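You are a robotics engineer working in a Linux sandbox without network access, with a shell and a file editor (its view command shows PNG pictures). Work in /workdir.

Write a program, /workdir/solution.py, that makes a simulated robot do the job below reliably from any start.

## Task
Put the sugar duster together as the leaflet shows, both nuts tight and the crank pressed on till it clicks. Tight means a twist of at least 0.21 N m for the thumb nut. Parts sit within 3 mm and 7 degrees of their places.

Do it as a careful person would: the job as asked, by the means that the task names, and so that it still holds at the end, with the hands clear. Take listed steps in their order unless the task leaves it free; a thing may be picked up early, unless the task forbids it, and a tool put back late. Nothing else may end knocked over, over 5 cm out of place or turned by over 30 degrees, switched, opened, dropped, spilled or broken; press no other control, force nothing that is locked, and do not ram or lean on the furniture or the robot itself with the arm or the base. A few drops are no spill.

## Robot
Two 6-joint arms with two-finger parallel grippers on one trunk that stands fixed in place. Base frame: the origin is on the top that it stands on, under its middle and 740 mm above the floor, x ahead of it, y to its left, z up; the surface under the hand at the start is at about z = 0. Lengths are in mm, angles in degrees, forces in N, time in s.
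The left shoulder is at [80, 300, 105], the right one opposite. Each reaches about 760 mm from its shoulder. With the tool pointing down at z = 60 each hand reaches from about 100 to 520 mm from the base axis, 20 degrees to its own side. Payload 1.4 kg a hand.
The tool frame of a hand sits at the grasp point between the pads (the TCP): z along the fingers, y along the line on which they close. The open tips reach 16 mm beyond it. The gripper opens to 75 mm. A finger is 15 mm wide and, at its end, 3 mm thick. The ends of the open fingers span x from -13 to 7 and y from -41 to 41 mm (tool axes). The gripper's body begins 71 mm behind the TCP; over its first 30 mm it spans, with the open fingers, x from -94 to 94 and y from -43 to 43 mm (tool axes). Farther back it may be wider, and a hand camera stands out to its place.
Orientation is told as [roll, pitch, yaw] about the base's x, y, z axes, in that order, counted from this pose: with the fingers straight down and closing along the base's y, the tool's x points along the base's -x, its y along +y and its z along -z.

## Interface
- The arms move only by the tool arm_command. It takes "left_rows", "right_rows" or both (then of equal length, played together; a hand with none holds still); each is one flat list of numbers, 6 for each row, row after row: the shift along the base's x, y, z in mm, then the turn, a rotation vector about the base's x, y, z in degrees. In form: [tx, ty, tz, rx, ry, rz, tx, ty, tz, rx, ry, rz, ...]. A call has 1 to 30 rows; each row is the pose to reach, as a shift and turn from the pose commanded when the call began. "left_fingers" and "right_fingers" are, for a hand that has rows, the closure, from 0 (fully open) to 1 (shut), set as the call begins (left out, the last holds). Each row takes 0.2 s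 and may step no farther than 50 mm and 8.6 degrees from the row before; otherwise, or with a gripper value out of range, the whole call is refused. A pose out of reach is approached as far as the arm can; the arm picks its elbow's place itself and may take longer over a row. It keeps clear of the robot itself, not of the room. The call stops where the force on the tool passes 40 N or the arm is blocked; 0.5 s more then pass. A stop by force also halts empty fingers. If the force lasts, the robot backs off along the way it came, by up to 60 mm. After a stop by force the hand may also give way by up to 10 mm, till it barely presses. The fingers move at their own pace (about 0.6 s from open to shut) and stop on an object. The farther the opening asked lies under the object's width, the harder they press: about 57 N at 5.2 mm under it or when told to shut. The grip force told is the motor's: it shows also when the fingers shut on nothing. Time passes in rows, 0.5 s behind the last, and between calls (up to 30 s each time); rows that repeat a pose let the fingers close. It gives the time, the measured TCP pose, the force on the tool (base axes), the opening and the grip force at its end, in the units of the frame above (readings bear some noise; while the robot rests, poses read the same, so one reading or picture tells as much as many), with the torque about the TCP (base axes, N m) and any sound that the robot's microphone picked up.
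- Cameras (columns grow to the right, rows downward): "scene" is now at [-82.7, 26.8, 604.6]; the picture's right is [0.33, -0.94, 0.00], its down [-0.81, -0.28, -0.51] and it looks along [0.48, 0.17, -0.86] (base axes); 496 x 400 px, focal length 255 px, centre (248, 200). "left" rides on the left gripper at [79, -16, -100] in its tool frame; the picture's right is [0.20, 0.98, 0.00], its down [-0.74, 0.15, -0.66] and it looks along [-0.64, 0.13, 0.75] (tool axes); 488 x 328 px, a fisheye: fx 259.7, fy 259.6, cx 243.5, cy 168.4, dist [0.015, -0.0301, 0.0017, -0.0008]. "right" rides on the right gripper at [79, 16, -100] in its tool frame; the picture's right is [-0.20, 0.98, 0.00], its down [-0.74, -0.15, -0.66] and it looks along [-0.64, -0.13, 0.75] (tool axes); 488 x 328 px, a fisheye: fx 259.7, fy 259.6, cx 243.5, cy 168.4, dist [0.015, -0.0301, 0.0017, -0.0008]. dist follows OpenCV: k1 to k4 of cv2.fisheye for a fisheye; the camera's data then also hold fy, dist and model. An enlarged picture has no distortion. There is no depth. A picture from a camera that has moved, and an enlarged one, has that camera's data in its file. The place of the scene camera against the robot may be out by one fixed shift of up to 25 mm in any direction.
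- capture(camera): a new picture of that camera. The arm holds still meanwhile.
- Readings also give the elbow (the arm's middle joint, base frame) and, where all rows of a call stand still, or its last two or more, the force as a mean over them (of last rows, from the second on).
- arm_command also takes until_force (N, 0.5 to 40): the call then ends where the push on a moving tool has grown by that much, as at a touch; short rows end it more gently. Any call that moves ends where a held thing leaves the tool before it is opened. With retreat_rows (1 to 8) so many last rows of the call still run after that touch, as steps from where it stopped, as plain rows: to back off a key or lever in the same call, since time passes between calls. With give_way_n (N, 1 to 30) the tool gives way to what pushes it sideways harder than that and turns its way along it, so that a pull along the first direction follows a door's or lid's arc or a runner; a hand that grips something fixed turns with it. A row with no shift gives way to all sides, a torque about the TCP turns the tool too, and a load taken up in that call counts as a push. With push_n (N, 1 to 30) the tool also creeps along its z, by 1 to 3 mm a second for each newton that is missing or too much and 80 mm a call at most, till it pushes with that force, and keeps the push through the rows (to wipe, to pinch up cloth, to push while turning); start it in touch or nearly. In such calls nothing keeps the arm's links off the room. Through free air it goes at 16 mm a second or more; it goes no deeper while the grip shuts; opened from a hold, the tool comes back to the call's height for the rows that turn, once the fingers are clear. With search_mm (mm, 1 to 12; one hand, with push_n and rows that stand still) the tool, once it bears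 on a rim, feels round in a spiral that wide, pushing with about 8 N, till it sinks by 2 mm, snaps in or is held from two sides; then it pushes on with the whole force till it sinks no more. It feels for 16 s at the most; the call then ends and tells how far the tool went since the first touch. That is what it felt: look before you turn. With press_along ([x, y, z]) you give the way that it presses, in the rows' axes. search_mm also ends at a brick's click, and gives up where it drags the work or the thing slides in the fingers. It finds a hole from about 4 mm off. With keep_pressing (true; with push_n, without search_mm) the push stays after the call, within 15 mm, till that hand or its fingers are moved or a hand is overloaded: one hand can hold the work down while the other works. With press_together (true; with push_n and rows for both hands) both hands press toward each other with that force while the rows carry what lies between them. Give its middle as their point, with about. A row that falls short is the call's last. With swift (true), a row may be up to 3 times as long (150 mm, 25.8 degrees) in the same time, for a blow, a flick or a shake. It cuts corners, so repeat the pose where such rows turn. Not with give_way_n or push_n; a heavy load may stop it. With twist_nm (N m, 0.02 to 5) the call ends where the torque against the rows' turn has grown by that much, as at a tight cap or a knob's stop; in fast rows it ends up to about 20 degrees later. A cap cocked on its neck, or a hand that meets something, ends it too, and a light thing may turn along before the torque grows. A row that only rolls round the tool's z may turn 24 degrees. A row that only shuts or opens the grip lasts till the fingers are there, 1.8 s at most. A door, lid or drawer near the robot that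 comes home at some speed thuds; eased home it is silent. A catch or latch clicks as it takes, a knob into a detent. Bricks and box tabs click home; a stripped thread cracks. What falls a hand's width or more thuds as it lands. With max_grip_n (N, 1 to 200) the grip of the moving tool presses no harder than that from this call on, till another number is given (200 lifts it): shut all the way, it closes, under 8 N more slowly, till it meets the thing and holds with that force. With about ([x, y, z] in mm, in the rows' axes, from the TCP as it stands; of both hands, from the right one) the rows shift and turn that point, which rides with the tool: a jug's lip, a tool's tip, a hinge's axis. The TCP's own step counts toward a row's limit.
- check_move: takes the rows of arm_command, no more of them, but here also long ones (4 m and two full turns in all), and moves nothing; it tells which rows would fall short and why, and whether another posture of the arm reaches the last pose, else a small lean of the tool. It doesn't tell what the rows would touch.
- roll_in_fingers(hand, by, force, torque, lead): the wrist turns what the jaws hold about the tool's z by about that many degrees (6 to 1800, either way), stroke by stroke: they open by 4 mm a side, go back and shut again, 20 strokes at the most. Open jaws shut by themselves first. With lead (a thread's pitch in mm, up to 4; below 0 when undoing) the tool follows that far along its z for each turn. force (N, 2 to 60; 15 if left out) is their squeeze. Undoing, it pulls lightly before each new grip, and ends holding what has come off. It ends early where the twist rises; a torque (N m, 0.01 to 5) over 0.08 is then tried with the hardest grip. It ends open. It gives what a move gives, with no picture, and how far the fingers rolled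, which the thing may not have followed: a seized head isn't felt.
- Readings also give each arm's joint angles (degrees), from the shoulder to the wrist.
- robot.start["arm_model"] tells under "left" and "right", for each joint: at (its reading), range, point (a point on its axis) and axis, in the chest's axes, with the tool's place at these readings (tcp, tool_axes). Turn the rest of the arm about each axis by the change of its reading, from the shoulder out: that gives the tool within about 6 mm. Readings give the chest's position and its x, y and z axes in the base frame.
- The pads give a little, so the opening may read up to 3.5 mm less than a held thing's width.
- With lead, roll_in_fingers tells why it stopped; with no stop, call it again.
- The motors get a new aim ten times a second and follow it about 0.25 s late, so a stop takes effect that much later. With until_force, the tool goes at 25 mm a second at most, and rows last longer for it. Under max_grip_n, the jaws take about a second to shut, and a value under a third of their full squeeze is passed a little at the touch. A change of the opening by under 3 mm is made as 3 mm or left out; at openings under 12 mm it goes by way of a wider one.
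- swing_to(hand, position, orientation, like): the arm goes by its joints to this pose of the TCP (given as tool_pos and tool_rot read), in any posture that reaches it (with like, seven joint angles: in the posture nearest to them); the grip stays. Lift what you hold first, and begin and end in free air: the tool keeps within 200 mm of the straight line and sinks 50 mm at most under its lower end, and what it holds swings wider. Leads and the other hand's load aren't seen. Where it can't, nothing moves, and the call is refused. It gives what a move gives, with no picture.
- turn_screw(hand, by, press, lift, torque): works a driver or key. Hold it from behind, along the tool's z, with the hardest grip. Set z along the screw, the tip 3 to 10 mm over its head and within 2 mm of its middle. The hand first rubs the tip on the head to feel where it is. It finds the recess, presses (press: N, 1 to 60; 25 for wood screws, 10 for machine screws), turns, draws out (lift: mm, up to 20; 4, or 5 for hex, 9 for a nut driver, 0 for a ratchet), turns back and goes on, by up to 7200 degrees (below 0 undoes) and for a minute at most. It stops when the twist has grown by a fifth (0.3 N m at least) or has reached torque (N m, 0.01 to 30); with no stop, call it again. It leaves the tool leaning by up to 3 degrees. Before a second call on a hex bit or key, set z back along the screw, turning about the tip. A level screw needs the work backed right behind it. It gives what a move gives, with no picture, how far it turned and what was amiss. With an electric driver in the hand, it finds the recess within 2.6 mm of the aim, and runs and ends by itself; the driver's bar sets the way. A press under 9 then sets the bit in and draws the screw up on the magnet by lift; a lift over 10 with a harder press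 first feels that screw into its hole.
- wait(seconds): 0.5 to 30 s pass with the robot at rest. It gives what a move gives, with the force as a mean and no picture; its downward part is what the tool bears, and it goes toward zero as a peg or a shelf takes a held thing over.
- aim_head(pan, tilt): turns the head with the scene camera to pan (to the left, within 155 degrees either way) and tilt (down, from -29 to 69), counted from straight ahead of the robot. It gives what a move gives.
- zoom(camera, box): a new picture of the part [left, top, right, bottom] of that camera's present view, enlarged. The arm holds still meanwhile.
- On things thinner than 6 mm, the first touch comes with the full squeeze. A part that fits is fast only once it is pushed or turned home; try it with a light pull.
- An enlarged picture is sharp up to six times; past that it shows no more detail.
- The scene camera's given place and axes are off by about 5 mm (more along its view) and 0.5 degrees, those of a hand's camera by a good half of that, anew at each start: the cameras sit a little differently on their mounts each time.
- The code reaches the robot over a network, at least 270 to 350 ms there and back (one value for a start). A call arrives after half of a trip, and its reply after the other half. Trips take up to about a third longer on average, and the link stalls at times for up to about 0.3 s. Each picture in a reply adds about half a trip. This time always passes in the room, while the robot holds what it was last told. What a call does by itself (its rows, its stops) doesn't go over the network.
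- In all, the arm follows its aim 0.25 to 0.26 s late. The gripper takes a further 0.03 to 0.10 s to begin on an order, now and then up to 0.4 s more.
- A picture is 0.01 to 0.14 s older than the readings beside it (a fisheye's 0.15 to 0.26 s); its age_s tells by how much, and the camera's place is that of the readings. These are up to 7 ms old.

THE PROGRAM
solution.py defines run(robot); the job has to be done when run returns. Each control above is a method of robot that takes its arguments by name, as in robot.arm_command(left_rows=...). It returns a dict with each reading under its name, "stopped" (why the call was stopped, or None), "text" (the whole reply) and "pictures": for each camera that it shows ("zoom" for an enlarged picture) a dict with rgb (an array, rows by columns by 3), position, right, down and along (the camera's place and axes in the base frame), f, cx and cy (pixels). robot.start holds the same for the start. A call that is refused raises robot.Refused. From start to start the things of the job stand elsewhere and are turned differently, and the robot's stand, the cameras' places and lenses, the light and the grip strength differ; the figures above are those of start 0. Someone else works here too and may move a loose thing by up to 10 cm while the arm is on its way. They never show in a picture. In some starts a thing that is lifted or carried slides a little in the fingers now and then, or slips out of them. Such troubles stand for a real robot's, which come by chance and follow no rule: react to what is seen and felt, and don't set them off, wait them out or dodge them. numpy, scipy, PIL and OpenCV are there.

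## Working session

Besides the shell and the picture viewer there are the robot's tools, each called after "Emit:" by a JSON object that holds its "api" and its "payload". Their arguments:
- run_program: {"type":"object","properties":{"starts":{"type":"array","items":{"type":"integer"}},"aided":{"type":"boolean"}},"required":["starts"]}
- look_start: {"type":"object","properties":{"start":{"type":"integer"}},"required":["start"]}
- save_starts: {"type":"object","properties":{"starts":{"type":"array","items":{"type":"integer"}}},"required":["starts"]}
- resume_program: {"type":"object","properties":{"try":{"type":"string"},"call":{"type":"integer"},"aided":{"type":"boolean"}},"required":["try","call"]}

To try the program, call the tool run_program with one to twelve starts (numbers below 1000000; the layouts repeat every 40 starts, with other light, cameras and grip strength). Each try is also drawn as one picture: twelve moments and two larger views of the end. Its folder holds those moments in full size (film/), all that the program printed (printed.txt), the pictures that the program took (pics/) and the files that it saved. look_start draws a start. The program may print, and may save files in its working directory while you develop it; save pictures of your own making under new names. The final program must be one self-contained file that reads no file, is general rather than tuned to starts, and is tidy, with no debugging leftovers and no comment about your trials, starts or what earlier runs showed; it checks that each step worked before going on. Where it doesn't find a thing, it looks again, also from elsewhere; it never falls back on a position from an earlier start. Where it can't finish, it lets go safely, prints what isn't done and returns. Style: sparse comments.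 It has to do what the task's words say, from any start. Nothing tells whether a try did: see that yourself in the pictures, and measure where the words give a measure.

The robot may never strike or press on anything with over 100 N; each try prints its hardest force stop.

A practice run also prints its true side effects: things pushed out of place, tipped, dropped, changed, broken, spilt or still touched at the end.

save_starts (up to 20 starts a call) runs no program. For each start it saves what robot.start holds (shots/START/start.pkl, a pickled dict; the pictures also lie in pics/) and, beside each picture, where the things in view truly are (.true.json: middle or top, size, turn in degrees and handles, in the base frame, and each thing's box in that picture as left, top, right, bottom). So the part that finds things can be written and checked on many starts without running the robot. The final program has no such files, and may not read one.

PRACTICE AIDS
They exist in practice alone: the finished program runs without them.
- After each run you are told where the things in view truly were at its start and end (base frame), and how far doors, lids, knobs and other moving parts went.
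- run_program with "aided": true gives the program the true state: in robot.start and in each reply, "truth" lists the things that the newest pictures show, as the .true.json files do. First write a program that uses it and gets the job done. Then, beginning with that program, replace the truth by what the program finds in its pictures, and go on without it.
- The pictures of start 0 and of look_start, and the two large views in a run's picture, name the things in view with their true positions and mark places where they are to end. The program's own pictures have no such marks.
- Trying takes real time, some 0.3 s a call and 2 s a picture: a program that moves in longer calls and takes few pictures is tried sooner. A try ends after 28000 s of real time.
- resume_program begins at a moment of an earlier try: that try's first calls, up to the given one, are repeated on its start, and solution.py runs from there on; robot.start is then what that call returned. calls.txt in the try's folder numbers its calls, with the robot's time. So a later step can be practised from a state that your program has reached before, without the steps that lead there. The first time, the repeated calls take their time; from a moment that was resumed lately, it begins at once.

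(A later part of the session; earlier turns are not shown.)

Emit:
{"api": "run_program", "payload": {"starts": [20,21,22,23,24,25,26,27,28,29,30,31]}}

```text
start 20: the program ran to its end; ended at 1844 s after 831 calls; force stops 0; side effects: none; picture: runs/046_start20/film.png
truly, at the start (base frame, mm): duster base middle [360.0, 81.0, 22.0], turned -97.0 degrees; bearing ring middle [146.0, 288.0, 5.0], turned -27.0 degrees; catch pan middle [298.0, 444.0, 16.0], turned -90.0 degrees; wire grid middle [454.0, 444.0, 17.0], turned -90.0 degrees; hopper bridge middle [488.0, -210.0, 17.0], turned -90.0 degrees; square column middle [501.0, 339.0, 66.0], turned -90.0 degrees; square column middle [501.0, 284.0, 66.0], turned -90.0 degrees; spout collar middle [282.0, -381.0, 15.0], turned -55.0 degrees; hopper tube middle [144.0, -178.0, 26.0], turned 37.0 degrees; sieve cup middle [249.0, -174.0, 32.0], turned 103.0 degrees; stirring paddle middle [356.0, -307.0, 49.0], turned 162.0 degrees; hopper lid middle [335.0, -210.0, 12.0], turned -90.0 degrees; shaft bush middle [252.0, -86.0, 14.0], turned -52.0 degrees; thumb nut middle [347.0, 299.0, 11.0], turned 176.0 degrees; thumb nut middle [406.0, 314.0, 11.0], turned -90.0 degrees; crank handle middle [408.0, -242.0, 19.0], turned -127.0 degrees
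truly, at the end (base frame, mm): duster base middle [360.0, 81.0, 22.0], turned -97.0 degrees; catch pan middle [360.0, 81.0, 35.0], turned -156.0 degrees; wire grid middle [359.0, 80.0, 40.0], turned -143.0 degrees; hopper bridge middle [359.0, 80.0, 124.0], turned -96.0 degrees; square column middle [372.0, 178.0, 76.0], turned -99.0 degrees; square column middle [348.0, -16.0, 76.0], turned -98.0 degrees; spout collar middle [360.0, 80.0, 128.0], turned 42.0 degrees; hopper tube middle [360.0, 80.0, 158.0], turned 135.0 degrees; sieve cup middle [361.0, 80.0, 165.0], turned 137.0 degrees; stirring paddle middle [361.0, 81.0, 186.0], turned -154.0 degrees; hopper lid middle [361.0, 80.0, 195.0], turned -68.0 degrees; shaft bush middle [361.0, 81.0, 203.0], turned -76.0 degrees; thumb nut middle [348.0, -16.0, 136.0], turned 132.0 degrees; thumb nut middle [372.0, 178.0, 136.0], turned -119.0 degrees; crank handle middle [359.0, 60.0, 235.0], turned -97.0 degrees
all done
cpu 113 mem 247

start 21: the program ran to its end; ended at 2126 s after 962 calls; force stops 0; side effects: none; picture: runs/046_start21/film.png
truly, at the start (base frame, mm): duster base middle [365.0, 52.0, 22.0], turned -160.0 degrees; bearing ring middle [278.0, 261.0, 9.0], turned 80.0 degrees; catch pan middle [299.0, 440.0, 16.0], turned -85.0 degrees; wire grid middle [454.0, 454.0, 17.0], turned -85.0 degrees; hopper bridge middle [488.0, -210.0, 17.0], turned -90.0 degrees; square column middle [511.0, 354.0, 66.0], turned -85.0 degrees; square column middle [516.0, 299.0, 66.0], turned -85.0 degrees; spout collar middle [258.0, -125.0, 19.0], turned -90.0 degrees; hopper tube middle [145.0, -123.0, 26.0], turned 106.0 degrees; sieve cup middle [260.0, -226.0, 32.0], turned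 56.0 degrees; stirring paddle middle [374.0, -97.0, 49.0], turned -15.0 degrees; hopper lid middle [360.0, -171.0, 12.0], turned 140.0 degrees; shaft bush middle [354.0, -247.0, 14.0], turned -82.0 degrees; thumb nut middle [373.0, 332.0, 11.0], turned -67.0 degrees; thumb nut middle [363.0, 259.0, 11.0], turned -41.0 degrees; crank handle middle [408.0, -273.0, 19.0], turned 100.0 degrees
truly, at the end (base frame, mm): duster base middle [365.0, 52.0, 22.0], turned -160.0 degrees; bearing ring middle [365.0, 52.0, 19.0], turned 115.0 degrees; catch pan middle [365.0, 52.0, 35.0], turned -155.0 degrees; wire grid middle [365.0, 53.0, 40.0], turned -141.0 degrees; hopper bridge middle [365.0, 53.0, 124.0], turned 20.0 degrees; square column middle [457.0, 86.0, 76.0], turned -162.0 degrees; square column middle [273.0, 18.0, 76.0], turned -161.0 degrees; spout collar middle [365.0, 53.0, 128.0], turned -70.0 degrees; hopper tube middle [364.0, 52.0, 158.0], turned 168.0 degrees; sieve cup middle [365.0, 52.0, 165.0], turned 91.0 degrees; hopper lid middle [365.0, 52.0, 195.0], turned 172.0 degrees; thumb nut middle [457.0, 86.0, 136.0], turned -100.0 degrees; thumb nut middle [273.0, 18.0, 136.0], turned -46.0 degrees; crank handle middle [346.0, 45.0, 235.0], turned -161.0 degrees
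Trying again, as the base is not where it was seen.
Trying again, as the base is not where it was seen.
Trying again, as the base is not where it was seen.
Trying again, as the base is not where it was seen.
all done
cpu 139 mem 265

start 22: the program ran to its end; ended at 573 s after 280 calls; force stops 0; side effects: duster bridge is still touched; duster column is still touched; picture: runs/046_start22/film.png
truly, at the start (base frame, mm): duster base middle [333.0, 196.0, 22.0], turned -93.0 degrees; bearing ring middle [297.0, 441.0, 9.0], turned 1.0 degrees; catch pan middle [292.0, 550.0, 16.0], turned -90.0 degrees; wire grid middle [448.0, 550.0, 17.0], turned -90.0 degrees; hopper bridge middle [488.0, -110.0, 17.0], turned -90.0 degrees; square column middle [495.0, 445.0, 66.0], turned -90.0 degrees; square column middle [495.0, 390.0, 66.0], turned -90.0 degrees; spout collar middle [141.0, -193.0, 15.0], turned 89.0 degrees; hopper tube middle [301.0, -116.0, 30.0], turned 3.0 degrees; sieve cup middle [144.0, -39.0, 28.0], turned 19.0 degrees; stirring paddle middle [291.0, -1.0, 49.0], turned 0.0 degrees; hopper lid middle [397.0, -143.0, 12.0], turned -170.0 degrees; shaft bush middle [345.0, -271.0, 11.0], turned 0.0 degrees; thumb nut middle [328.0, 382.0, 11.0], turned -150.0 degrees; thumb nut middle [383.0, 433.0, 11.0], turned -6.0 degrees; crank handle middle [414.0, -37.0, 19.0], turned 96.0 degrees
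truly, at the end (base frame, mm): duster base middle [333.0, 196.0, 22.0], turned -93.0 degrees; bearing ring middle [333.0, 195.0, 19.0], turned -48.0 degrees; catch pan middle [333.0, 195.0, 35.0], turned -153.0 degrees; wire grid middle [333.0, 195.0, 40.0], turned -139.0 degrees; hopper bridge middle [300.0, 137.0, 120.0], turned -91.0 degrees; square column middle [339.0, 293.0, 76.0], turned -93.0 degrees; square column middle [326.0, 96.0, 76.0], turned -93.0 degrees; spout collar middle [141.0, -193.0, 15.0], turned 89.0 degrees; hopper tube middle [301.0, -116.0, 30.0], turned 3.0 degrees; sieve cup middle [144.0, -39.0, 28.0], turned 19.0 degrees; stirring paddle middle [291.0, -1.0, 49.0], turned 0.0 degrees; hopper lid middle [397.0, -143.0, 12.0], turned -170.0 degrees; shaft bush middle [345.0, -271.0, 11.0], turned 0.0 degrees; thumb nut middle [328.0, 382.0, 11.0], turned -150.0 degrees; thumb nut middle [383.0, 433.0, 11.0], turned -6.0 degrees; crank handle middle [414.0, -37.0, 19.0], turned 96.0 degrees
Trying again, as a move was refused: row 1 steps farther than a row can; nothing moved.
Trying again, as a move was refused: row 1 steps farther than a row can; nothing moved.
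Trying again, as a move was refused: row 1 steps farther than a row can; nothing moved.
Trying again, as a move was refused: row 1 steps farther than a row can; nothing moved.
Trying again, as a move was refused: row 1 steps farther than a row can; nothing moved.
bridge Trouble('a move was refused: row 1 steps farther than a row can; nothing moved')
While clearing the hands: a move was refused: row 1 steps farther than a row can; nothing moved.
While clearing the hands: a move was refused: row 1 steps farther than a row can; nothing moved.
While clearing the hands: a move was refused: row 1 steps farther than a row can; nothing moved.
cpu 67 mem 335

start 23: the program ran to its end; ended at 1592 s after 742 calls; force stops 0; side effects: none; picture: runs/046_start23/film.png
truly, at the start (base frame, mm): duster base middle [364.0, 184.0, 22.0], turned -135.0 degrees; bearing ring middle [250.0, 369.0, 9.0], turned 104.0 degrees; catch pan middle [298.0, 548.0, 16.0], turned -89.0 degrees; wire grid middle [454.0, 552.0, 17.0], turned -89.0 degrees; hopper bridge middle [488.0, -110.0, 17.0], turned -90.0 degrees; square column middle [503.0, 448.0, 66.0], turned -89.0 degrees; spout collar middle [145.0, -186.0, 15.0], turned 94.0 degrees; hopper tube middle [220.0, -281.0, 26.0], turned -85.0 degrees; sieve cup middle [145.0, -95.0, 28.0], turned 59.0 degrees; stirring paddle middle [407.0, -161.0, 49.0], turned -13.0 degrees; hopper lid middle [316.0, -175.0, 12.0], turned -11.0 degrees; shaft bush middle [386.0, -260.0, 10.0], turned -17.0 degrees; thumb nut middle [387.0, 411.0, 11.0], turned 127.0 degrees; thumb nut middle [436.0, 426.0, 11.0], turned -8.0 degrees; crank handle middle [409.0, -68.0, 19.0], turned -47.0 degrees; hopper tray middle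 [370.0, -110.0, 7.0], turned -90.0 degrees
truly, at the end (base frame, mm): duster base middle [364.0, 184.0, 22.0], turned -135.0 degrees; bearing ring middle [364.0, 184.0, 19.0], turned 27.0 degrees; catch pan middle [364.0, 184.0, 35.0], turned -149.0 degrees; wire grid middle [364.0, 185.0, 40.0], turned -135.0 degrees; hopper bridge middle [365.0, 185.0, 124.0], turned -134.0 degrees; square column middle [433.0, 253.0, 76.0], turned -136.0 degrees; square column middle [295.0, 115.0, 76.0], turned -137.0 degrees; spout collar middle [364.0, 185.0, 128.0], turned -147.0 degrees; hopper tube middle [364.0, 186.0, 158.0], turned -25.0 degrees; sieve cup middle [364.0, 186.0, 165.0], turned 117.0 degrees; stirring paddle middle [364.0, 186.0, 186.0], turned 44.0 degrees; hopper lid middle [364.0, 186.0, 195.0], turned 32.0 degrees; shaft bush middle [364.0, 186.0, 203.0], turned 45.0 degrees; thumb nut middle [295.0, 115.0, 136.0], turned 73.0 degrees; thumb nut middle [433.0, 253.0, 136.0], turned -34.0 degrees; crank handle middle [379.0, 201.0, 235.0], turned 45.0 degrees
all done
cpu 103 mem 247

start 24: the program ran to its end; ended at 1749 s after 819 calls; force stops 0; side effects: none; picture: runs/046_start24/film.png
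truly, at the start (base frame, mm): duster base middle [309.0, -14.0, 22.0], turned -85.0 degrees; bearing ring middle [156.0, 286.0, 5.0], turned 36.0 degrees; catch pan middle [292.0, 350.0, 16.0], turned -90.0 degrees; wire grid middle [448.0, 350.0, 17.0], turned -90.0 degrees; hopper bridge middle [488.0, -310.0, 17.0], turned -90.0 degrees; square column middle [495.0, 245.0, 66.0], turned -90.0 degrees; square column middle [495.0, 190.0, 66.0], turned -90.0 degrees; spout collar middle [160.0, -231.0, 15.0], turned -62.0 degrees; hopper tube middle [157.0, -340.0, 26.0], turned -28.0 degrees; sieve cup middle [272.0, -411.0, 32.0], turned 134.0 degrees; stirring paddle middle [389.0, -418.0, 49.0], turned -2.0 degrees; hopper lid middle [329.0, -258.0, 12.0], turned -178.0 degrees; shaft bush middle [388.0, -310.0, 14.0], turned 91.0 degrees; thumb nut middle [338.0, 188.0, 11.0], turned 70.0 degrees; thumb nut middle [456.0, 242.0, 11.0], turned -58.0 degrees; crank handle middle [274.0, -201.0, 19.0], turned -2.0 degrees
truly, at the end (base frame, mm): duster base middle [309.0, -13.0, 22.0], turned -85.0 degrees; catch pan middle [309.0, -14.0, 35.0], turned -160.0 degrees; wire grid middle [309.0, -13.0, 40.0], turned -161.0 degrees; hopper bridge middle [309.0, -15.0, 124.0], turned 95.0 degrees; square column middle [301.0, 84.0, 76.0], turned -177.0 degrees; square column middle [317.0, -111.0, 76.0], turned -177.0 degrees; spout collar middle [308.0, -15.0, 128.0], turned 18.0 degrees; hopper tube middle [309.0, -15.0, 158.0], turned 112.0 degrees; sieve cup middle [310.0, -14.0, 165.0], turned -147.0 degrees; stirring paddle middle [309.0, -14.0, 186.0], turned 36.0 degrees; hopper lid middle [309.0, -14.0, 195.0], turned -129.0 degrees; shaft bush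 middle [309.0, -13.0, 203.0], turned 140.0 degrees; thumb nut middle [317.0, -111.0, 136.0], turned 37.0 degrees; thumb nut middle [301.0, 84.0, 136.0], turned -161.0 degrees; crank handle middle [307.0, 7.0, 235.0], turned 95.0 degrees
Trying again, as there is no clear way for the arm.
all done
cpu 132 mem 266

start 25: the program ran to its end; ended at 1971 s after 870 calls; force stops 0; side effects: none; picture: runs/046_start25/film.png
truly, at the start (base frame, mm): duster base middle [389.0, -18.0, 22.0], turned 159.0 degrees; bearing ring middle [148.0, 305.0, 5.0], turned -145.0 degrees; catch pan middle [292.0, 350.0, 16.0], turned -90.0 degrees; wire grid middle [448.0, 350.0, 17.0], turned -90.0 degrees; hopper bridge middle [488.0, -310.0, 17.0], turned -90.0 degrees; square column middle [495.0, 245.0, 66.0], turned -90.0 degrees; square column middle [495.0, 190.0, 66.0], turned -90.0 degrees; spout collar middle [175.0, -243.0, 15.0], turned -25.0 degrees; hopper tube middle [243.0, -327.0, 30.0], turned -31.0 degrees; sieve cup middle [142.0, -424.0, 28.0], turned -138.0 degrees; stirring paddle middle [318.0, -203.0, 49.0], turned -10.0 degrees; hopper lid middle [335.0, -310.0, 12.0], turned -90.0 degrees; shaft bush middle [429.0, -289.0, 14.0], turned 101.0 degrees; thumb nut middle [329.0, 175.0, 11.0], turned 73.0 degrees; thumb nut middle [414.0, 233.0, 11.0], turned -38.0 degrees; crank handle middle [394.0, -380.0, 19.0], turned -91.0 degrees
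truly, at the end (base frame, mm): duster base middle [389.0, -18.0, 22.0], turned 159.0 degrees; catch pan middle [389.0, -18.0, 35.0], turned -141.0 degrees; wire grid middle [388.0, -18.0, 40.0], turned -143.0 degrees; hopper bridge middle [389.0, -19.0, 124.0], turned -20.0 degrees; square column middle [297.0, 16.0, 76.0], turned -112.0 degrees; square column middle [480.0, -53.0, 76.0], turned -112.0 degrees; spout collar middle [389.0, -18.0, 128.0], turned 59.0 degrees; hopper tube middle [388.0, -19.0, 158.0], turned 54.0 degrees; sieve cup middle [388.0, -18.0, 165.0], turned -119.0 degrees; stirring paddle middle [387.0, -18.0, 186.0], turned 39.0 degrees; hopper lid middle [388.0, -18.0, 195.0], turned -54.0 degrees; shaft bush middle [388.0, -17.0, 203.0], turned 141.0 degrees; thumb nut middle [480.0, -53.0, 136.0], turned -5.0 degrees; thumb nut middle [297.0, 16.0, 136.0], turned -88.0 degrees; crank handle middle [407.0, -25.0, 235.0], turned -21.0 degrees
Trying again, as the right arm stopped: stopped in row 7 (right hand): the held thing left the tool; the commanded pose is now the measured one.
all done
cpu 118 mem 298

start 26: the program ran to its end; ended at 2221 s after 1004 calls; force stops 0; side effects: none; picture: runs/046_start26/film.png
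truly, at the start (base frame, mm): duster base middle [367.0, 89.0, 22.0], turned -94.0 degrees; bearing ring middle [174.0, 431.0, 5.0], turned -161.0 degrees; catch pan middle [292.0, 450.0, 16.0], turned -90.0 degrees; wire grid middle [448.0, 450.0, 17.0], turned -90.0 degrees; hopper bridge middle [488.0, -210.0, 17.0], turned -90.0 degrees; square column middle [495.0, 345.0, 66.0], turned -90.0 degrees; square column middle [495.0, 290.0, 66.0], turned -90.0 degrees; spout collar middle [82.0, -152.0, 15.0], turned 25.0 degrees; hopper tube middle [259.0, -186.0, 30.0], turned -19.0 degrees; sieve cup middle [254.0, -368.0, 28.0], turned 74.0 degrees; stirring paddle middle [316.0, -114.0, 49.0], turned 102.0 degrees; hopper lid middle [335.0, -210.0, 12.0], turned -90.0 degrees; shaft bush middle [351.0, -323.0, 14.0], turned 46.0 degrees; thumb nut middle [344.0, 304.0, 11.0], turned 175.0 degrees; thumb nut middle [400.0, 320.0, 11.0], turned -90.0 degrees; crank handle middle [406.0, -237.0, 19.0], turned 64.0 degrees
truly, at the end (base frame, mm): duster base middle [367.0, 89.0, 22.0], turned -94.0 degrees; bearing ring middle [367.0, 90.0, 19.0], turned 165.0 degrees; catch pan middle [367.0, 89.0, 35.0], turned -155.0 degrees; wire grid middle [367.0, 90.0, 40.0], turned -154.0 degrees; hopper bridge middle [367.0, 89.0, 124.0], turned -94.0 degrees; square column middle [375.0, 187.0, 76.0], turned -96.0 degrees; square column middle [360.0, -8.0, 76.0], turned -95.0 degrees; spout collar middle [367.0, 90.0, 128.0], turned 112.0 degrees; hopper tube middle [366.0, 89.0, 158.0], turned 7.0 degrees; sieve cup middle [367.0, 89.0, 165.0], turned 178.0 degrees; stirring paddle middle [367.0, 89.0, 186.0], turned 143.0 degrees; hopper lid middle [366.0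, 89.0, 195.0], turned -67.0 degrees; shaft bush middle [367.0, 90.0, 203.0], turned 163.0 degrees; thumb nut middle [360.0, -8.0, 136.0], turned 134.0 degrees; thumb nut middle [375.0, 187.0, 136.0], turned -119.0 degrees; crank handle middle [369.0, 110.0, 235.0], turned 86.0 degrees
Trying again, as the bridge does not go in.
crank KeyError('too long')
cpu 131 mem 247

start 27: the program ran to its end; ended at 1614 s after 741 calls; force stops 0; side effects: none; picture: runs/046_start27/film.png
truly, at the start (base frame, mm): duster base middle [328.0, 196.0, 22.0], turned -89.0 degrees; bearing ring middle [143.0, 560.0, 5.0], turned 75.0 degrees; catch pan middle [292.0, 550.0, 16.0], turned -90.0 degrees; wire grid middle [448.0, 550.0, 17.0], turned -90.0 degrees; hopper bridge middle [488.0, -110.0, 17.0], turned -90.0 degrees; square column middle [495.0, 445.0, 66.0], turned -90.0 degrees; spout collar middle [266.0, -63.0, 19.0], turned 179.0 degrees; hopper tube middle [118.0, -22.0, 26.0], turned -84.0 degrees; sieve cup middle [110.0, -125.0, 28.0], turned -135.0 degrees; stirring paddle middle [357.0, 1.0, 49.0], turned -162.0 degrees; hopper lid middle [366.0, -92.0, 12.0], turned 68.0 degrees; shaft bush middle [335.0, -169.0, 14.0], turned 114.0 degrees; thumb nut middle [436.0, 419.0, 11.0], turned -140.0 degrees; thumb nut middle [379.0, 374.0, 11.0], turned -58.0 degrees; crank handle middle [400.0, -212.0, 19.0], turned -173.0 degrees; hopper tray middle [370.0, -110.0, 7.0], turned -90.0 degrees
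truly, at the end (base frame, mm): duster base middle [328.0, 196.0, 22.0], turned -89.0 degrees; catch pan middle [328.0, 196.0, 35.0], turned -165.0 degrees; wire grid middle [328.0, 196.0, 40.0], turned -149.0 degrees; hopper bridge middle [328.0, 195.0, 124.0], turned -89.0 degrees; square column middle [327.0, 294.0, 76.0], turned -91.0 degrees; square column middle [330.0, 98.0, 76.0], turned -91.0 degrees; spout collar middle [328.0, 195.0, 128.0], turned -136.0 degrees; hopper tube middle [328.0, 196.0, 158.0], turned -24.0 degrees; sieve cup middle [328.0, 196.0, 165.0], turned -62.0 degrees; stirring paddle middle [328.0, 196.0, 186.0], turned -152.0 degrees; hopper lid middle [328.0, 196.0, 195.0], turned 114.0 degrees; shaft bush middle [328.0, 195.0, 203.0], turned 148.0 degrees; thumb nut middle [327.0, 294.0, 136.0], turned -161.0 degrees; thumb nut middle [330.0, 98.0, 136.0], turned 172.0 degrees; crank handle middle [329.0, 175.0, 235.0], turned -88.0 degrees
all done
cpu 103 mem 247

start 28: the program ran to its end; ended at 194 s after 61 calls; force stops 0; side effects: none; picture: runs/046_start28/film.png
truly, at the start (base frame, mm): duster base middle [334.0, 67.0, 22.0], turned -90.0 degrees; bearing ring middle [140.0, 280.0, 5.0], turned -86.0 degrees; catch pan middle [290.0, 461.0, 16.0], turned -61.0 degrees; wire grid middle [448.0, 450.0, 17.0], turned -90.0 degrees; hopper bridge middle [488.0, -210.0, 17.0], turned -90.0 degrees; square column middle [495.0, 345.0, 66.0], turned -90.0 degrees; square column middle [495.0, 290.0, 66.0], turned -90.0 degrees; spout collar middle [258.0, -125.0, 19.0], turned -90.0 degrees; hopper tube middle [104.0, -133.0, 26.0], turned -124.0 degrees; sieve cup middle [206.0, -377.0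, 28.0], turned -161.0 degrees; stirring paddle middle [335.0, -125.0, 49.0], turned -90.0 degrees; hopper lid middle [351.0, -249.0, 12.0], turned 73.0 degrees; shaft bush middle [362.0, -322.0, 14.0], turned 100.0 degrees; thumb nut middle [325.0, 320.0, 11.0], turned -90.0 degrees; thumb nut middle [431.0, 337.0, 11.0], turned 145.0 degrees; crank handle middle [410.0, -209.0, 19.0], turned -90.0 degrees
truly, at the end (base frame, mm): duster base middle [334.0, 67.0, 22.0], turned -90.0 degrees; bearing ring middle [140.0, 280.0, 5.0], turned -86.0 degrees; catch pan middle [290.0, 461.0, 16.0], turned -61.0 degrees; wire grid middle [448.0, 450.0, 17.0], turned -90.0 degrees; hopper bridge middle [488.0, -210.0, 17.0], turned -90.0 degrees; square column middle [495.0, 345.0, 66.0], turned -90.0 degrees; square column middle [495.0, 290.0, 66.0], turned -90.0 degrees; spout collar middle [258.0, -125.0, 19.0], turned -90.0 degrees; hopper tube middle [104.0, -133.0, 26.0], turned -124.0 degrees; sieve cup middle [206.0, -377.0, 28.0], turned -161.0 degrees; stirring paddle middle [335.0, -125.0, 49.0], turned -90.0 degrees; hopper lid middle [351.0, -249.0, 12.0], turned 73.0 degrees; shaft bush middle [362.0, -322.0, 14.0], turned 100.0 degrees; thumb nut middle [325.0, 320.0, 11.0], turned -90.0 degrees; thumb nut middle [431.0, 337.0, 11.0], turned 145.0 degrees; crank handle middle [410.0, -209.0, 19.0], turned -90.0 degrees
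Trying again, as no hand can take the bearing ring to its place.
Trying again, as no hand can take the bearing ring to its place.
Trying again, as no hand can take the bearing ring to its place.
Trying again, as no hand can take the bearing ring to its place.
Trying again, as no hand can take the bearing ring to its place.
bearing ring Trouble('no hand can take the bearing ring to its place')
cpu 68 mem 247

start 29: the program ran to its end; ended at 2107 s after 925 calls; force stops 0; side effects: none; picture: runs/046_start29/film.png
truly, at the start (base frame, mm): duster base middle [362.0, 88.0, 22.0], turned -96.0 degrees; bearing ring middle [247.0, 288.0, 9.0], turned -115.0 degrees; catch pan middle [297.0, 431.0, 16.0], turned 169.0 degrees; wire grid middle [447.0, 461.0, 17.0], turned -86.0 degrees; hopper bridge middle [488.0, -210.0, 17.0], turned -90.0 degrees; square column middle [501.0, 359.0, 66.0], turned -86.0 degrees; square column middle [505.0, 304.0, 66.0], turned -86.0 degrees; spout collar middle [177.0, -119.0, 15.0], turned 38.0 degrees; sieve cup middle [168.0, -225.0, 28.0], turned 99.0 degrees; stirring paddle middle [276.0, -95.0, 49.0], turned 144.0 degrees; hopper lid middle [331.0, -306.0, 12.0], turned -107.0 degrees; shaft bush middle [400.0, -177.0, 14.0], turned -89.0 degrees; thumb nut middle [334.0, 323.0, 11.0], turned -86.0 degrees; thumb nut middle [408.0, 328.0, 11.0], turned -86.0 degrees; crank handle middle [420.0, -312.0, 19.0], turned 116.0 degrees; hopper tray middle [370.0, -210.0, 7.0], turned -90.0 degrees
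truly, at the end (base frame, mm): duster base middle [362.0, 88.0, 22.0], turned -96.0 degrees; bearing ring middle [362.0, 88.0, 19.0], turned -166.0 degrees; catch pan middle [362.0, 88.0, 35.0], turned 103.0 degrees; wire grid middle [363.0, 88.0, 40.0], turned -136.0 degrees; hopper bridge middle [362.0, 88.0, 124.0], turned -96.0 degrees; square column middle [373.0, 186.0, 76.0], turned -98.0 degrees; square column middle [352.0, -9.0, 76.0], turned -97.0 degrees; spout collar middle [362.0, 88.0, 128.0], turned 76.0 degrees; hopper tube middle [362.0, 89.0, 158.0], turned 0.0 degrees; sieve cup middle [362.0, 89.0, 165.0], turned 137.0 degrees; stirring paddle middle [362.0, 89.0, 186.0], turned 144.0 degrees; hopper lid middle [362.0, 89.0, 195.0], turned 8.0 degrees; shaft bush middle [362.0, 89.0, 203.0], turned -78.0 degrees; thumb nut middle [351.0, -9.0, 136.0], turned -130.0 degrees; thumb nut middle [373.0, 186.0, 136.0], turned -140.0 degrees; crank handle middle [360.0, 68.0, 235.0], turned -96.0 degrees
Trying again, as the wire grid is not where it was seen.
Trying again, as the left arm stopped: stopped in row 6 (left hand): the held thing left the tool; the commanded pose is now the measured one.
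Trying again, as the hopper tube cannot be taken as planned.
Trying again, as the right arm stopped: stopped in row 7 (right hand): the held thing left the tool; the commanded pose is now the measured one.
all done
cpu 159 mem 247

start 30: the program ran to its end; ended at 1901 s after 864 calls; force stops 0; side effects: none; picture: runs/046_start30/film.png
truly, at the start (base frame, mm): duster base middle [320.0, 139.0, 22.0], turned -96.0 degrees; bearing ring middle [163.0, 338.0, 5.0], turned 4.0 degrees; catch pan middle [288.0, 504.0, 16.0], turned -90.0 degrees; wire grid middle [444.0, 503.0, 17.0], turned -90.0 degrees; hopper bridge middle [488.0, -160.0, 17.0], turned -90.0 degrees; square column middle [491.0, 398.0, 66.0], turned -90.0 degrees; square column middle [491.0, 343.0, 66.0], turned -90.0 degrees; spout collar middle [258.0, -132.0, 19.0], turned 73.0 degrees; hopper tube middle [77.0, -102.0, 26.0], turned 136.0 degrees; sieve cup middle [138.0, -223.0, 28.0], turned 103.0 degrees; stirring paddle middle [335.0, -75.0, 49.0], turned -90.0 degrees; hopper lid middle [335.0, -160.0, 12.0], turned -90.0 degrees; shaft bush middle [409.0, -275.0, 14.0], turned -54.0 degrees; thumb nut middle [385.0, 410.0, 11.0], turned -33.0 degrees; thumb nut middle [339.0, 331.0, 11.0], turned -101.0 degrees; crank handle middle [410.0, -159.0, 19.0], turned -90.0 degrees
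truly, at the end (base frame, mm): duster base middle [320.0, 139.0, 22.0], turned -96.0 degrees; bearing ring middle [320.0, 139.0, 19.0], turned -137.0 degrees; catch pan middle [320.0, 139.0, 35.0], turned -174.0 degrees; wire grid middle [321.0, 139.0, 40.0], turned -155.0 degrees; hopper bridge middle [320.0, 138.0, 124.0], turned -95.0 degrees; square column middle [330.0, 237.0, 76.0], turned -98.0 degrees; square column middle [310.0, 42.0, 76.0], turned -97.0 degrees; spout collar middle [321.0, 138.0, 128.0], turned 97.0 degrees; hopper tube middle [322.0, 138.0, 158.0], turned -110.0 degrees; sieve cup middle [322.0, 138.0, 165.0], turned -135.0 degrees; stirring paddle middle [320.0, 139.0, 186.0], turned -94.0 degrees; hopper lid middle [321.0, 139.0, 195.0], turned -62.0 degrees; shaft bush middle [320.0, 139.0, 203.0], turned 2.0 degrees; thumb nut middle [330.0, 237.0, 136.0], turned -75.0 degrees; thumb nut middle [310.0, 42.0, 136.0], turned -177.0 degrees; crank handle middle [318.0, 118.0, 235.0], turned -95.0 degrees
Trying again, as the thumb nut is not where it was seen.
Trying again, as the hopper tube is not where it was put.
all done
cpu 126 mem 247

start 31: the program ran to its end; ended at 2103 s after 963 calls; force stops 0; side effects: none; picture: runs/046_start31/film.png
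truly, at the start (base frame, mm): duster base middle [381.0, 107.0, 22.0], turned -159.0 degrees; bearing ring middle [157.0, 255.0, 5.0], turned 9.0 degrees; catch pan middle [292.0, 450.0, 16.0], turned -90.0 degrees; wire grid middle [451.0, 471.0, 17.0], turned -23.0 degrees; hopper bridge middle [488.0, -190.0, 17.0], turned -90.0 degrees; square column middle [495.0, 345.0, 66.0], turned -90.0 degrees; square column middle [495.0, 290.0, 66.0], turned -90.0 degrees; spout collar middle [139.0, -126.0, 15.0], turned 28.0 degrees; hopper tube middle [42.0, -144.0, 26.0], turned -32.0 degrees; sieve cup middle [245.0, -369.0, 28.0], turned -4.0 degrees; stirring paddle middle [351.0, -126.0, 49.0], turned -176.0 degrees; hopper lid middle [335.0, -190.0, 12.0], turned -90.0 degrees; shaft bush middle [365.0, -75.0, 14.0], turned 31.0 degrees; thumb nut middle [440.0, 359.0, 11.0], turned 114.0 degrees; thumb nut middle [389.0, 360.0, 11.0], turned -133.0 degrees; crank handle middle [410.0, -189.0, 19.0], turned -90.0 degrees
truly, at the end (base frame, mm): duster base middle [343.0, 90.0, 22.0], turned -158.0 degrees; catch pan middle [343.0, 90.0, 35.0], turned -160.0 degrees; wire grid middle [343.0, 91.0, 40.0], turned -77.0 degrees; hopper bridge middle [342.0, 90.0, 124.0], turned 22.0 degrees; square column middle [434.0, 126.0, 76.0], turned -160.0 degrees; square column middle [251.0, 54.0, 76.0], turned -160.0 degrees; spout collar middle [342.0, 91.0, 128.0], turned 65.0 degrees; hopper tube middle [342.0, 91.0, 158.0], turned -127.0 degrees; sieve cup middle [343.0, 91.0, 165.0], turned 35.0 degrees; stirring paddle middle [342.0, 91.0, 186.0], turned -157.0 degrees; hopper lid middle [342.0, 91.0, 195.0], turned -69.0 degrees; shaft bush middle [342.0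, 91.0, 203.0], turned 27.0 degrees; thumb nut middle [434.0, 126.0, 136.0], turned 97.0 degrees; thumb nut middle [251.0, 54.0, 136.0], turned 156.0 degrees; crank handle middle [322.0, 83.0, 235.0], turned -158.0 degrees
Trying again, as there is no clear way for the arm.
all done
cpu 137 mem 371
```

```bash
cd /workdir; cp -r src /tmp/src_046; echo == 22; cut -c1-190 runs/046_start22/log.txt | sed -n '/^bridge/,$p' | head -50; echo == 28; cut -c1-190 runs/046_start28/log.txt | head -70; tail -3 runs/046_start22/calls.txt | cut -c1-300
```

```text
== 22
bridge right cost 12.4 tilt 39 75 468.7
  spot bridge 0.78/299 [-1.96 -1.05 -0.94 -0.03  0.04 -0.22]
     nudge [0.   0.75 0.   0.   0.46 0.  ] got [ 0.06  0.71  0.09 -0.21  0.41 -0.  ] miss [ 0.   -0.74 -0.25  0.51 -0.36 -0.  ]
     nudge [0.  0.  0.  0.  0.2 0. ] got [-0.04 -0.09 -0.07  0.12  0.03  0.09] miss [-0.12 -0.39 -1.05  0.48 -0.37  0.13]
     nudge [ 0.    0.81  0.   -0.4   0.    0.  ] got [ 0.06  0.86 -0.01 -0.33  0.03  0.08] miss [ 0.45 -0.32  0.43  0.34 -0.51  0.06]
     nudge [ 0.    0.    0.    0.    0.   -0.39] got [-0.02 -0.11 -0.01  0.    0.   -0.3 ] miss [-0.   -0.04 -0.44  0.43 -0.26 -0.14]
  at grip [-0.   -0.04 -0.44  0.43 -0.26 -0.14]
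  opening 62.8 64
  load 0.73/264 [ 0.81 -1.58  0.84  0.   -0.25  1.2 ]
  assembly 0.80/1392 [-1.21 -0.76  0.47  0.02  0.11 -0.34]
  base 0.87/215 [-0.05 -0.24 -0.23 -0.03  0.01 -0.05]
  load 0.76/267 [ 0.08 -0.07  0.06 -0.18 -0.14  0.21]
  column 0.80/93 [ 0.21  0.06  0.18 -0.05  0.06  0.01]
  column 0.81/57 [-0.32  0.17 -0.   -0.02 -0.04 -0.  ]
  load 0.76/268 [ 0.11 -0.02 -0.   -0.08 -0.14  0.13]
  column 0.61/93 [ 0.26 -0.59  0.02  0.08  0.03 -0.02]
  column 0.23/73 [ 0.06 -0.01  0.02  0.    0.01 -0.  ]
  column 0.64/73 [ 2.34 -0.94  0.18  0.02  0.17 -0.  ]
     nudge [0.   0.76 0.   0.   0.43 0.53] got [ 0.09  0.71  0.72 -0.38  0.6   0.6 ] miss [ 0.42 -0.06  3.04  1.26 -0.49  0.06]
     nudge [ 0.   -3.11  5.6  -3.89  0.   -0.22] got [-0.01 -2.85  4.91 -3.26  0.11 -0.2 ] miss [ 0.42  1.33 -0.21  0.33  0.18 -0.03]
     nudge [ 0.    0.    0.   -0.31  0.    0.  ] got [ 0.03 -0.01  0.18 -0.22 -0.01  0.  ] miss [ 0.5   0.83  0.4   0.29  0.19 -0.06]
     nudge [ 0.    0.    0.   -0.25  0.    0.  ] got [-0.   -0.01 -0.03 -0.33  0.    0.01] miss [-0.14 -0.44 -0.52 -0.05  0.35 -0.05]
  over gate [-0.15 -0.47 -0.52  0.    0.33 -0.05] 4
  dip [-0.62 -0.76  0.76 -0.15  0.4  -0.03] [-0.4 -0.3  1.9]
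  sink to 15.5 at 19.84 [ -1.25  -0.01 -19.84  -0.41   0.41  -0.08] [3.1 9.9 4.5]
  pushed (1.2, 1.4) [ -0.6   -2.01 -17.95  -0.18   0.25  -0.14] [-1.7 -2.5  1.7]
  sink to 15.5 at 20.64 [ -1.63  -0.53 -20.64  -0.75   0.54  -0.29] [ 4.  11.3  5.9]
  pushed (1.8, 2) [ -0.11  -1.82 -17.8   -0.23  -0.19   0.01] [-1.7 -1.6  1.7]
  sink to 15.5 at 20.81 [ -2.38   0.14 -20.81  -0.81   0.79   0.08] [ 4.  11.6  5.2]
  pushed (2.8, 2.6) [ -0.07  -1.23 -11.96   0.11  -1.07   0.56] [-3.9 -5.5 -0.8]
  sink to 15.5 at 14.81 [  0.56   0.53 -14.81  -0.24   0.12  -0.07] [ 5.4 10.3  3.8]
  sink to 2.5 at 12.94 [ -0.95  -2.23 -12.94  -1.09   0.6   -0.15] [ 4.9 10.2  3.5]
  pushed (1.2, 1.4) [ -1.16  -2.76 -10.81  -0.77  -0.26   0.37] [0.6 0.5 2.9]
  sink to 2.5 at 11.67 [ -0.63  -2.98 -11.67  -1.66   0.52   0.1 ] [ 5.3 10.3  3.7]
  pushed (1.2, 1.4) [ -0.94  -2.3  -10.4   -0.71  -0.23   0.29] [-1.8 -4.5  0.1]
  sink to 2.5 at 11.09 [ -0.9   -3.41 -11.09  -1.62   0.55   0.02] [ 4.7 10.1  4.7]
  pushed (1.8, 2) [-0.1  -3.39 -9.16 -0.96 -0.42  0.39] [-2.3 -2.8  1.8]
  sink to 2.5 at 11.25 [ -0.4   -1.69 -11.25  -1.3    0.54  -0.11] [ 5.3 11.6  4.4]
  pushed (2.8, 2.6) [ 0.08  0.34 -8.33  0.04 -0.37  0.28] [-1.6 -2.2  3.5]
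  sink to 2.5 at 11.47 [ -0.68   0.27 -11.47  -0.5    0.78  -0.23] [ 4.6 10.   5.5]
  load 0.43/261 [ 0.03  0.37 -0.11 -0.33 -3.64 -2.27]
  load 0.77/262 [ 1.04 -1.37 -0.25 -4.96 -5.6   0.77]
  column 0.71/75 [-0.23  0.8  -0.06 -0.1  -0.03  0.01]
  column 0.21/73 [-0.02  0.04  0.02 -0.01 -0.    0.  ]
  column 0.74/72 [-3.34  1.35 -0.2  -0.12 -0.36 -0.02]
     nudge [  0.    18.42 -35.73  23.8   -0.66   0.29] got [-0.13  1.62 -1.79  3.31 -0.44  0.2 ] miss [ 1.18  7.54  5.05 -2.18  3.22  0.24]
     nudge [  0.    17.98 -36.4   21.83  -0.66   0.22] got [-0.1  -0.3   0.47  0.06 -0.59  0.49] miss [ 2.92  8.18  5.32 -2.39  2.5   0.44]
     nudge [  0.    17.87 -36.05  21.37  -0.36  -0.27] got [-0.06  0.22 -0.55  0.46 -0.49 -0.3 ] miss [ 3.84  8.24  5.22 -2.33  2.17  0.  ]
     nudge [  0.    18.2  -36.63  21.48   0.     0.  ] got [ 0.01 -1.69  3.25 -1.78  0.29 -0.09] miss [ 3.81 10.18  5.31 -2.37  2.52  0.06]
     nudge [  0.    16.94 -33.88  20.18  -0.31   0.  ] got [-0.    4.26 -8.09  3.94 -0.39 -0.02] miss [ 2.42  4.59  5.07 -2.42  2.19 -0.15]
== 28
found thumb nut [341.65 314.68   2.49] 0.97/38
found thumb nut [447.83 331.57   2.54] 0.97/35
found spout collar [ 273.5  -134.69    2.48] 0.92/141
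found lid [ 367.1  -259.37    2.48] 0.93/60
found sieve cup [ 218.76 -386.28    2.5 ] 0.92/97
found bridge [ 502.7  -219.34   12.  ] 0.88/195
found catch pan [305.22 456.54   2.64] 0.84/254
found hopper tube [ 117.13 -142.78    2.49] 0.88/119
found bearing ring [154.05 272.93   2.49] 0.87/52
found bush [ 377.12 -333.07    2.48] 0.86/35
found crank [ 426.53 -197.4     2.49] 0.82/78
found wire grid [465.93 447.05   2.45] 0.70/436
found column [509.61 282.48   4.07] 0.78/111
found column [511.8  339.85   3.94] 0.75/111
found paddle [ 352.34 -133.      2.5 ] 0.72/82
shift [-24.45  10.32   0.  ] [  0.     0.   -10.05]
  tray 0.80/223 [ 0.74  1.32  0.03  0.   -0.    0.26]
  tray 0.82/207 [-3.35 -4.48 -0.13 -0.    0.    2.39]
vs truth 
CHECKPOINT survey 151.5
  socket -98 covered 0.000 0.94/286
  socket 98 covered 0.000 0.94/286
DONE uncover
CHECKPOINT uncover 162.9
TROUBLE no hand can take the bearing ring to its place 162.9
follow base 0.93/286 [ 1.12 -0.35  0.05 -0.03  0.    0.58]
TROUBLE no hand can take the bearing ring to its place 162.9
follow base 0.93/286 [ 1.12 -0.36  0.04 -0.03  0.    0.58]
TROUBLE no hand can take the bearing ring to its place 162.9
follow base 0.93/286 [ 1.12 -0.35  0.05 -0.03  0.    0.58]
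TROUBLE no hand can take the bearing ring to its place 162.9
follow base 0.93/286 [ 1.12 -0.36  0.03 -0.03  0.    0.58]
TROUBLE no hand can take the bearing ring to its place 162.9
follow base 0.93/286 [ 1.11 -0.35  0.05 -0.03  0.    0.58]
TROUBLE no hand can take the bearing ring to its place 162.9
Traceback (most recent call last):
  File "solution.py", line 2279, in run
    TAG[0]='end'; job.done=len(job.built)-1; job.clicked=getattr(job,'clicked',False); job.assemble(); print('all done'); job.leave()
                                                                                       ~~~~~~~~~~~~^^
  File "solution.py", line 2149, in assemble
    self.fit(STEPS[self.done])
    ~~~~~~~~^^^^^^^^^^^^^^^^^^
  File "solution.py", line 2259, in _f
    def _f(self,step): TAG[0]=step.kind.name; _fit(self,step)
                                              ~~~~^^^^^^^^^^^
  File "solution.py", line 2082, in fit
    self.attempt(self.place, step)
    ~~~~~~~~~~~~^^^^^^^^^^^^^^^^^^
  File "solution.py", line 2133, in attempt
    return action(*arguments)
  File "solution.py", line 2067, in place
    self.fetch(thing, self.target(step))
    ~~~~~~~~~~^^^^^^^^^^^^^^^^^^^^^^^^^^
  File "solution.py", line 1673, in fetch
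    raise Trouble(f'no hand can take the {thing.kind.name} to its place')
<run_path>.Trouble: no hand can take the bearing ring to its place

269 566.0 s arm_command
270 567.7 s arm_command
271 569.6 s arm_command
```

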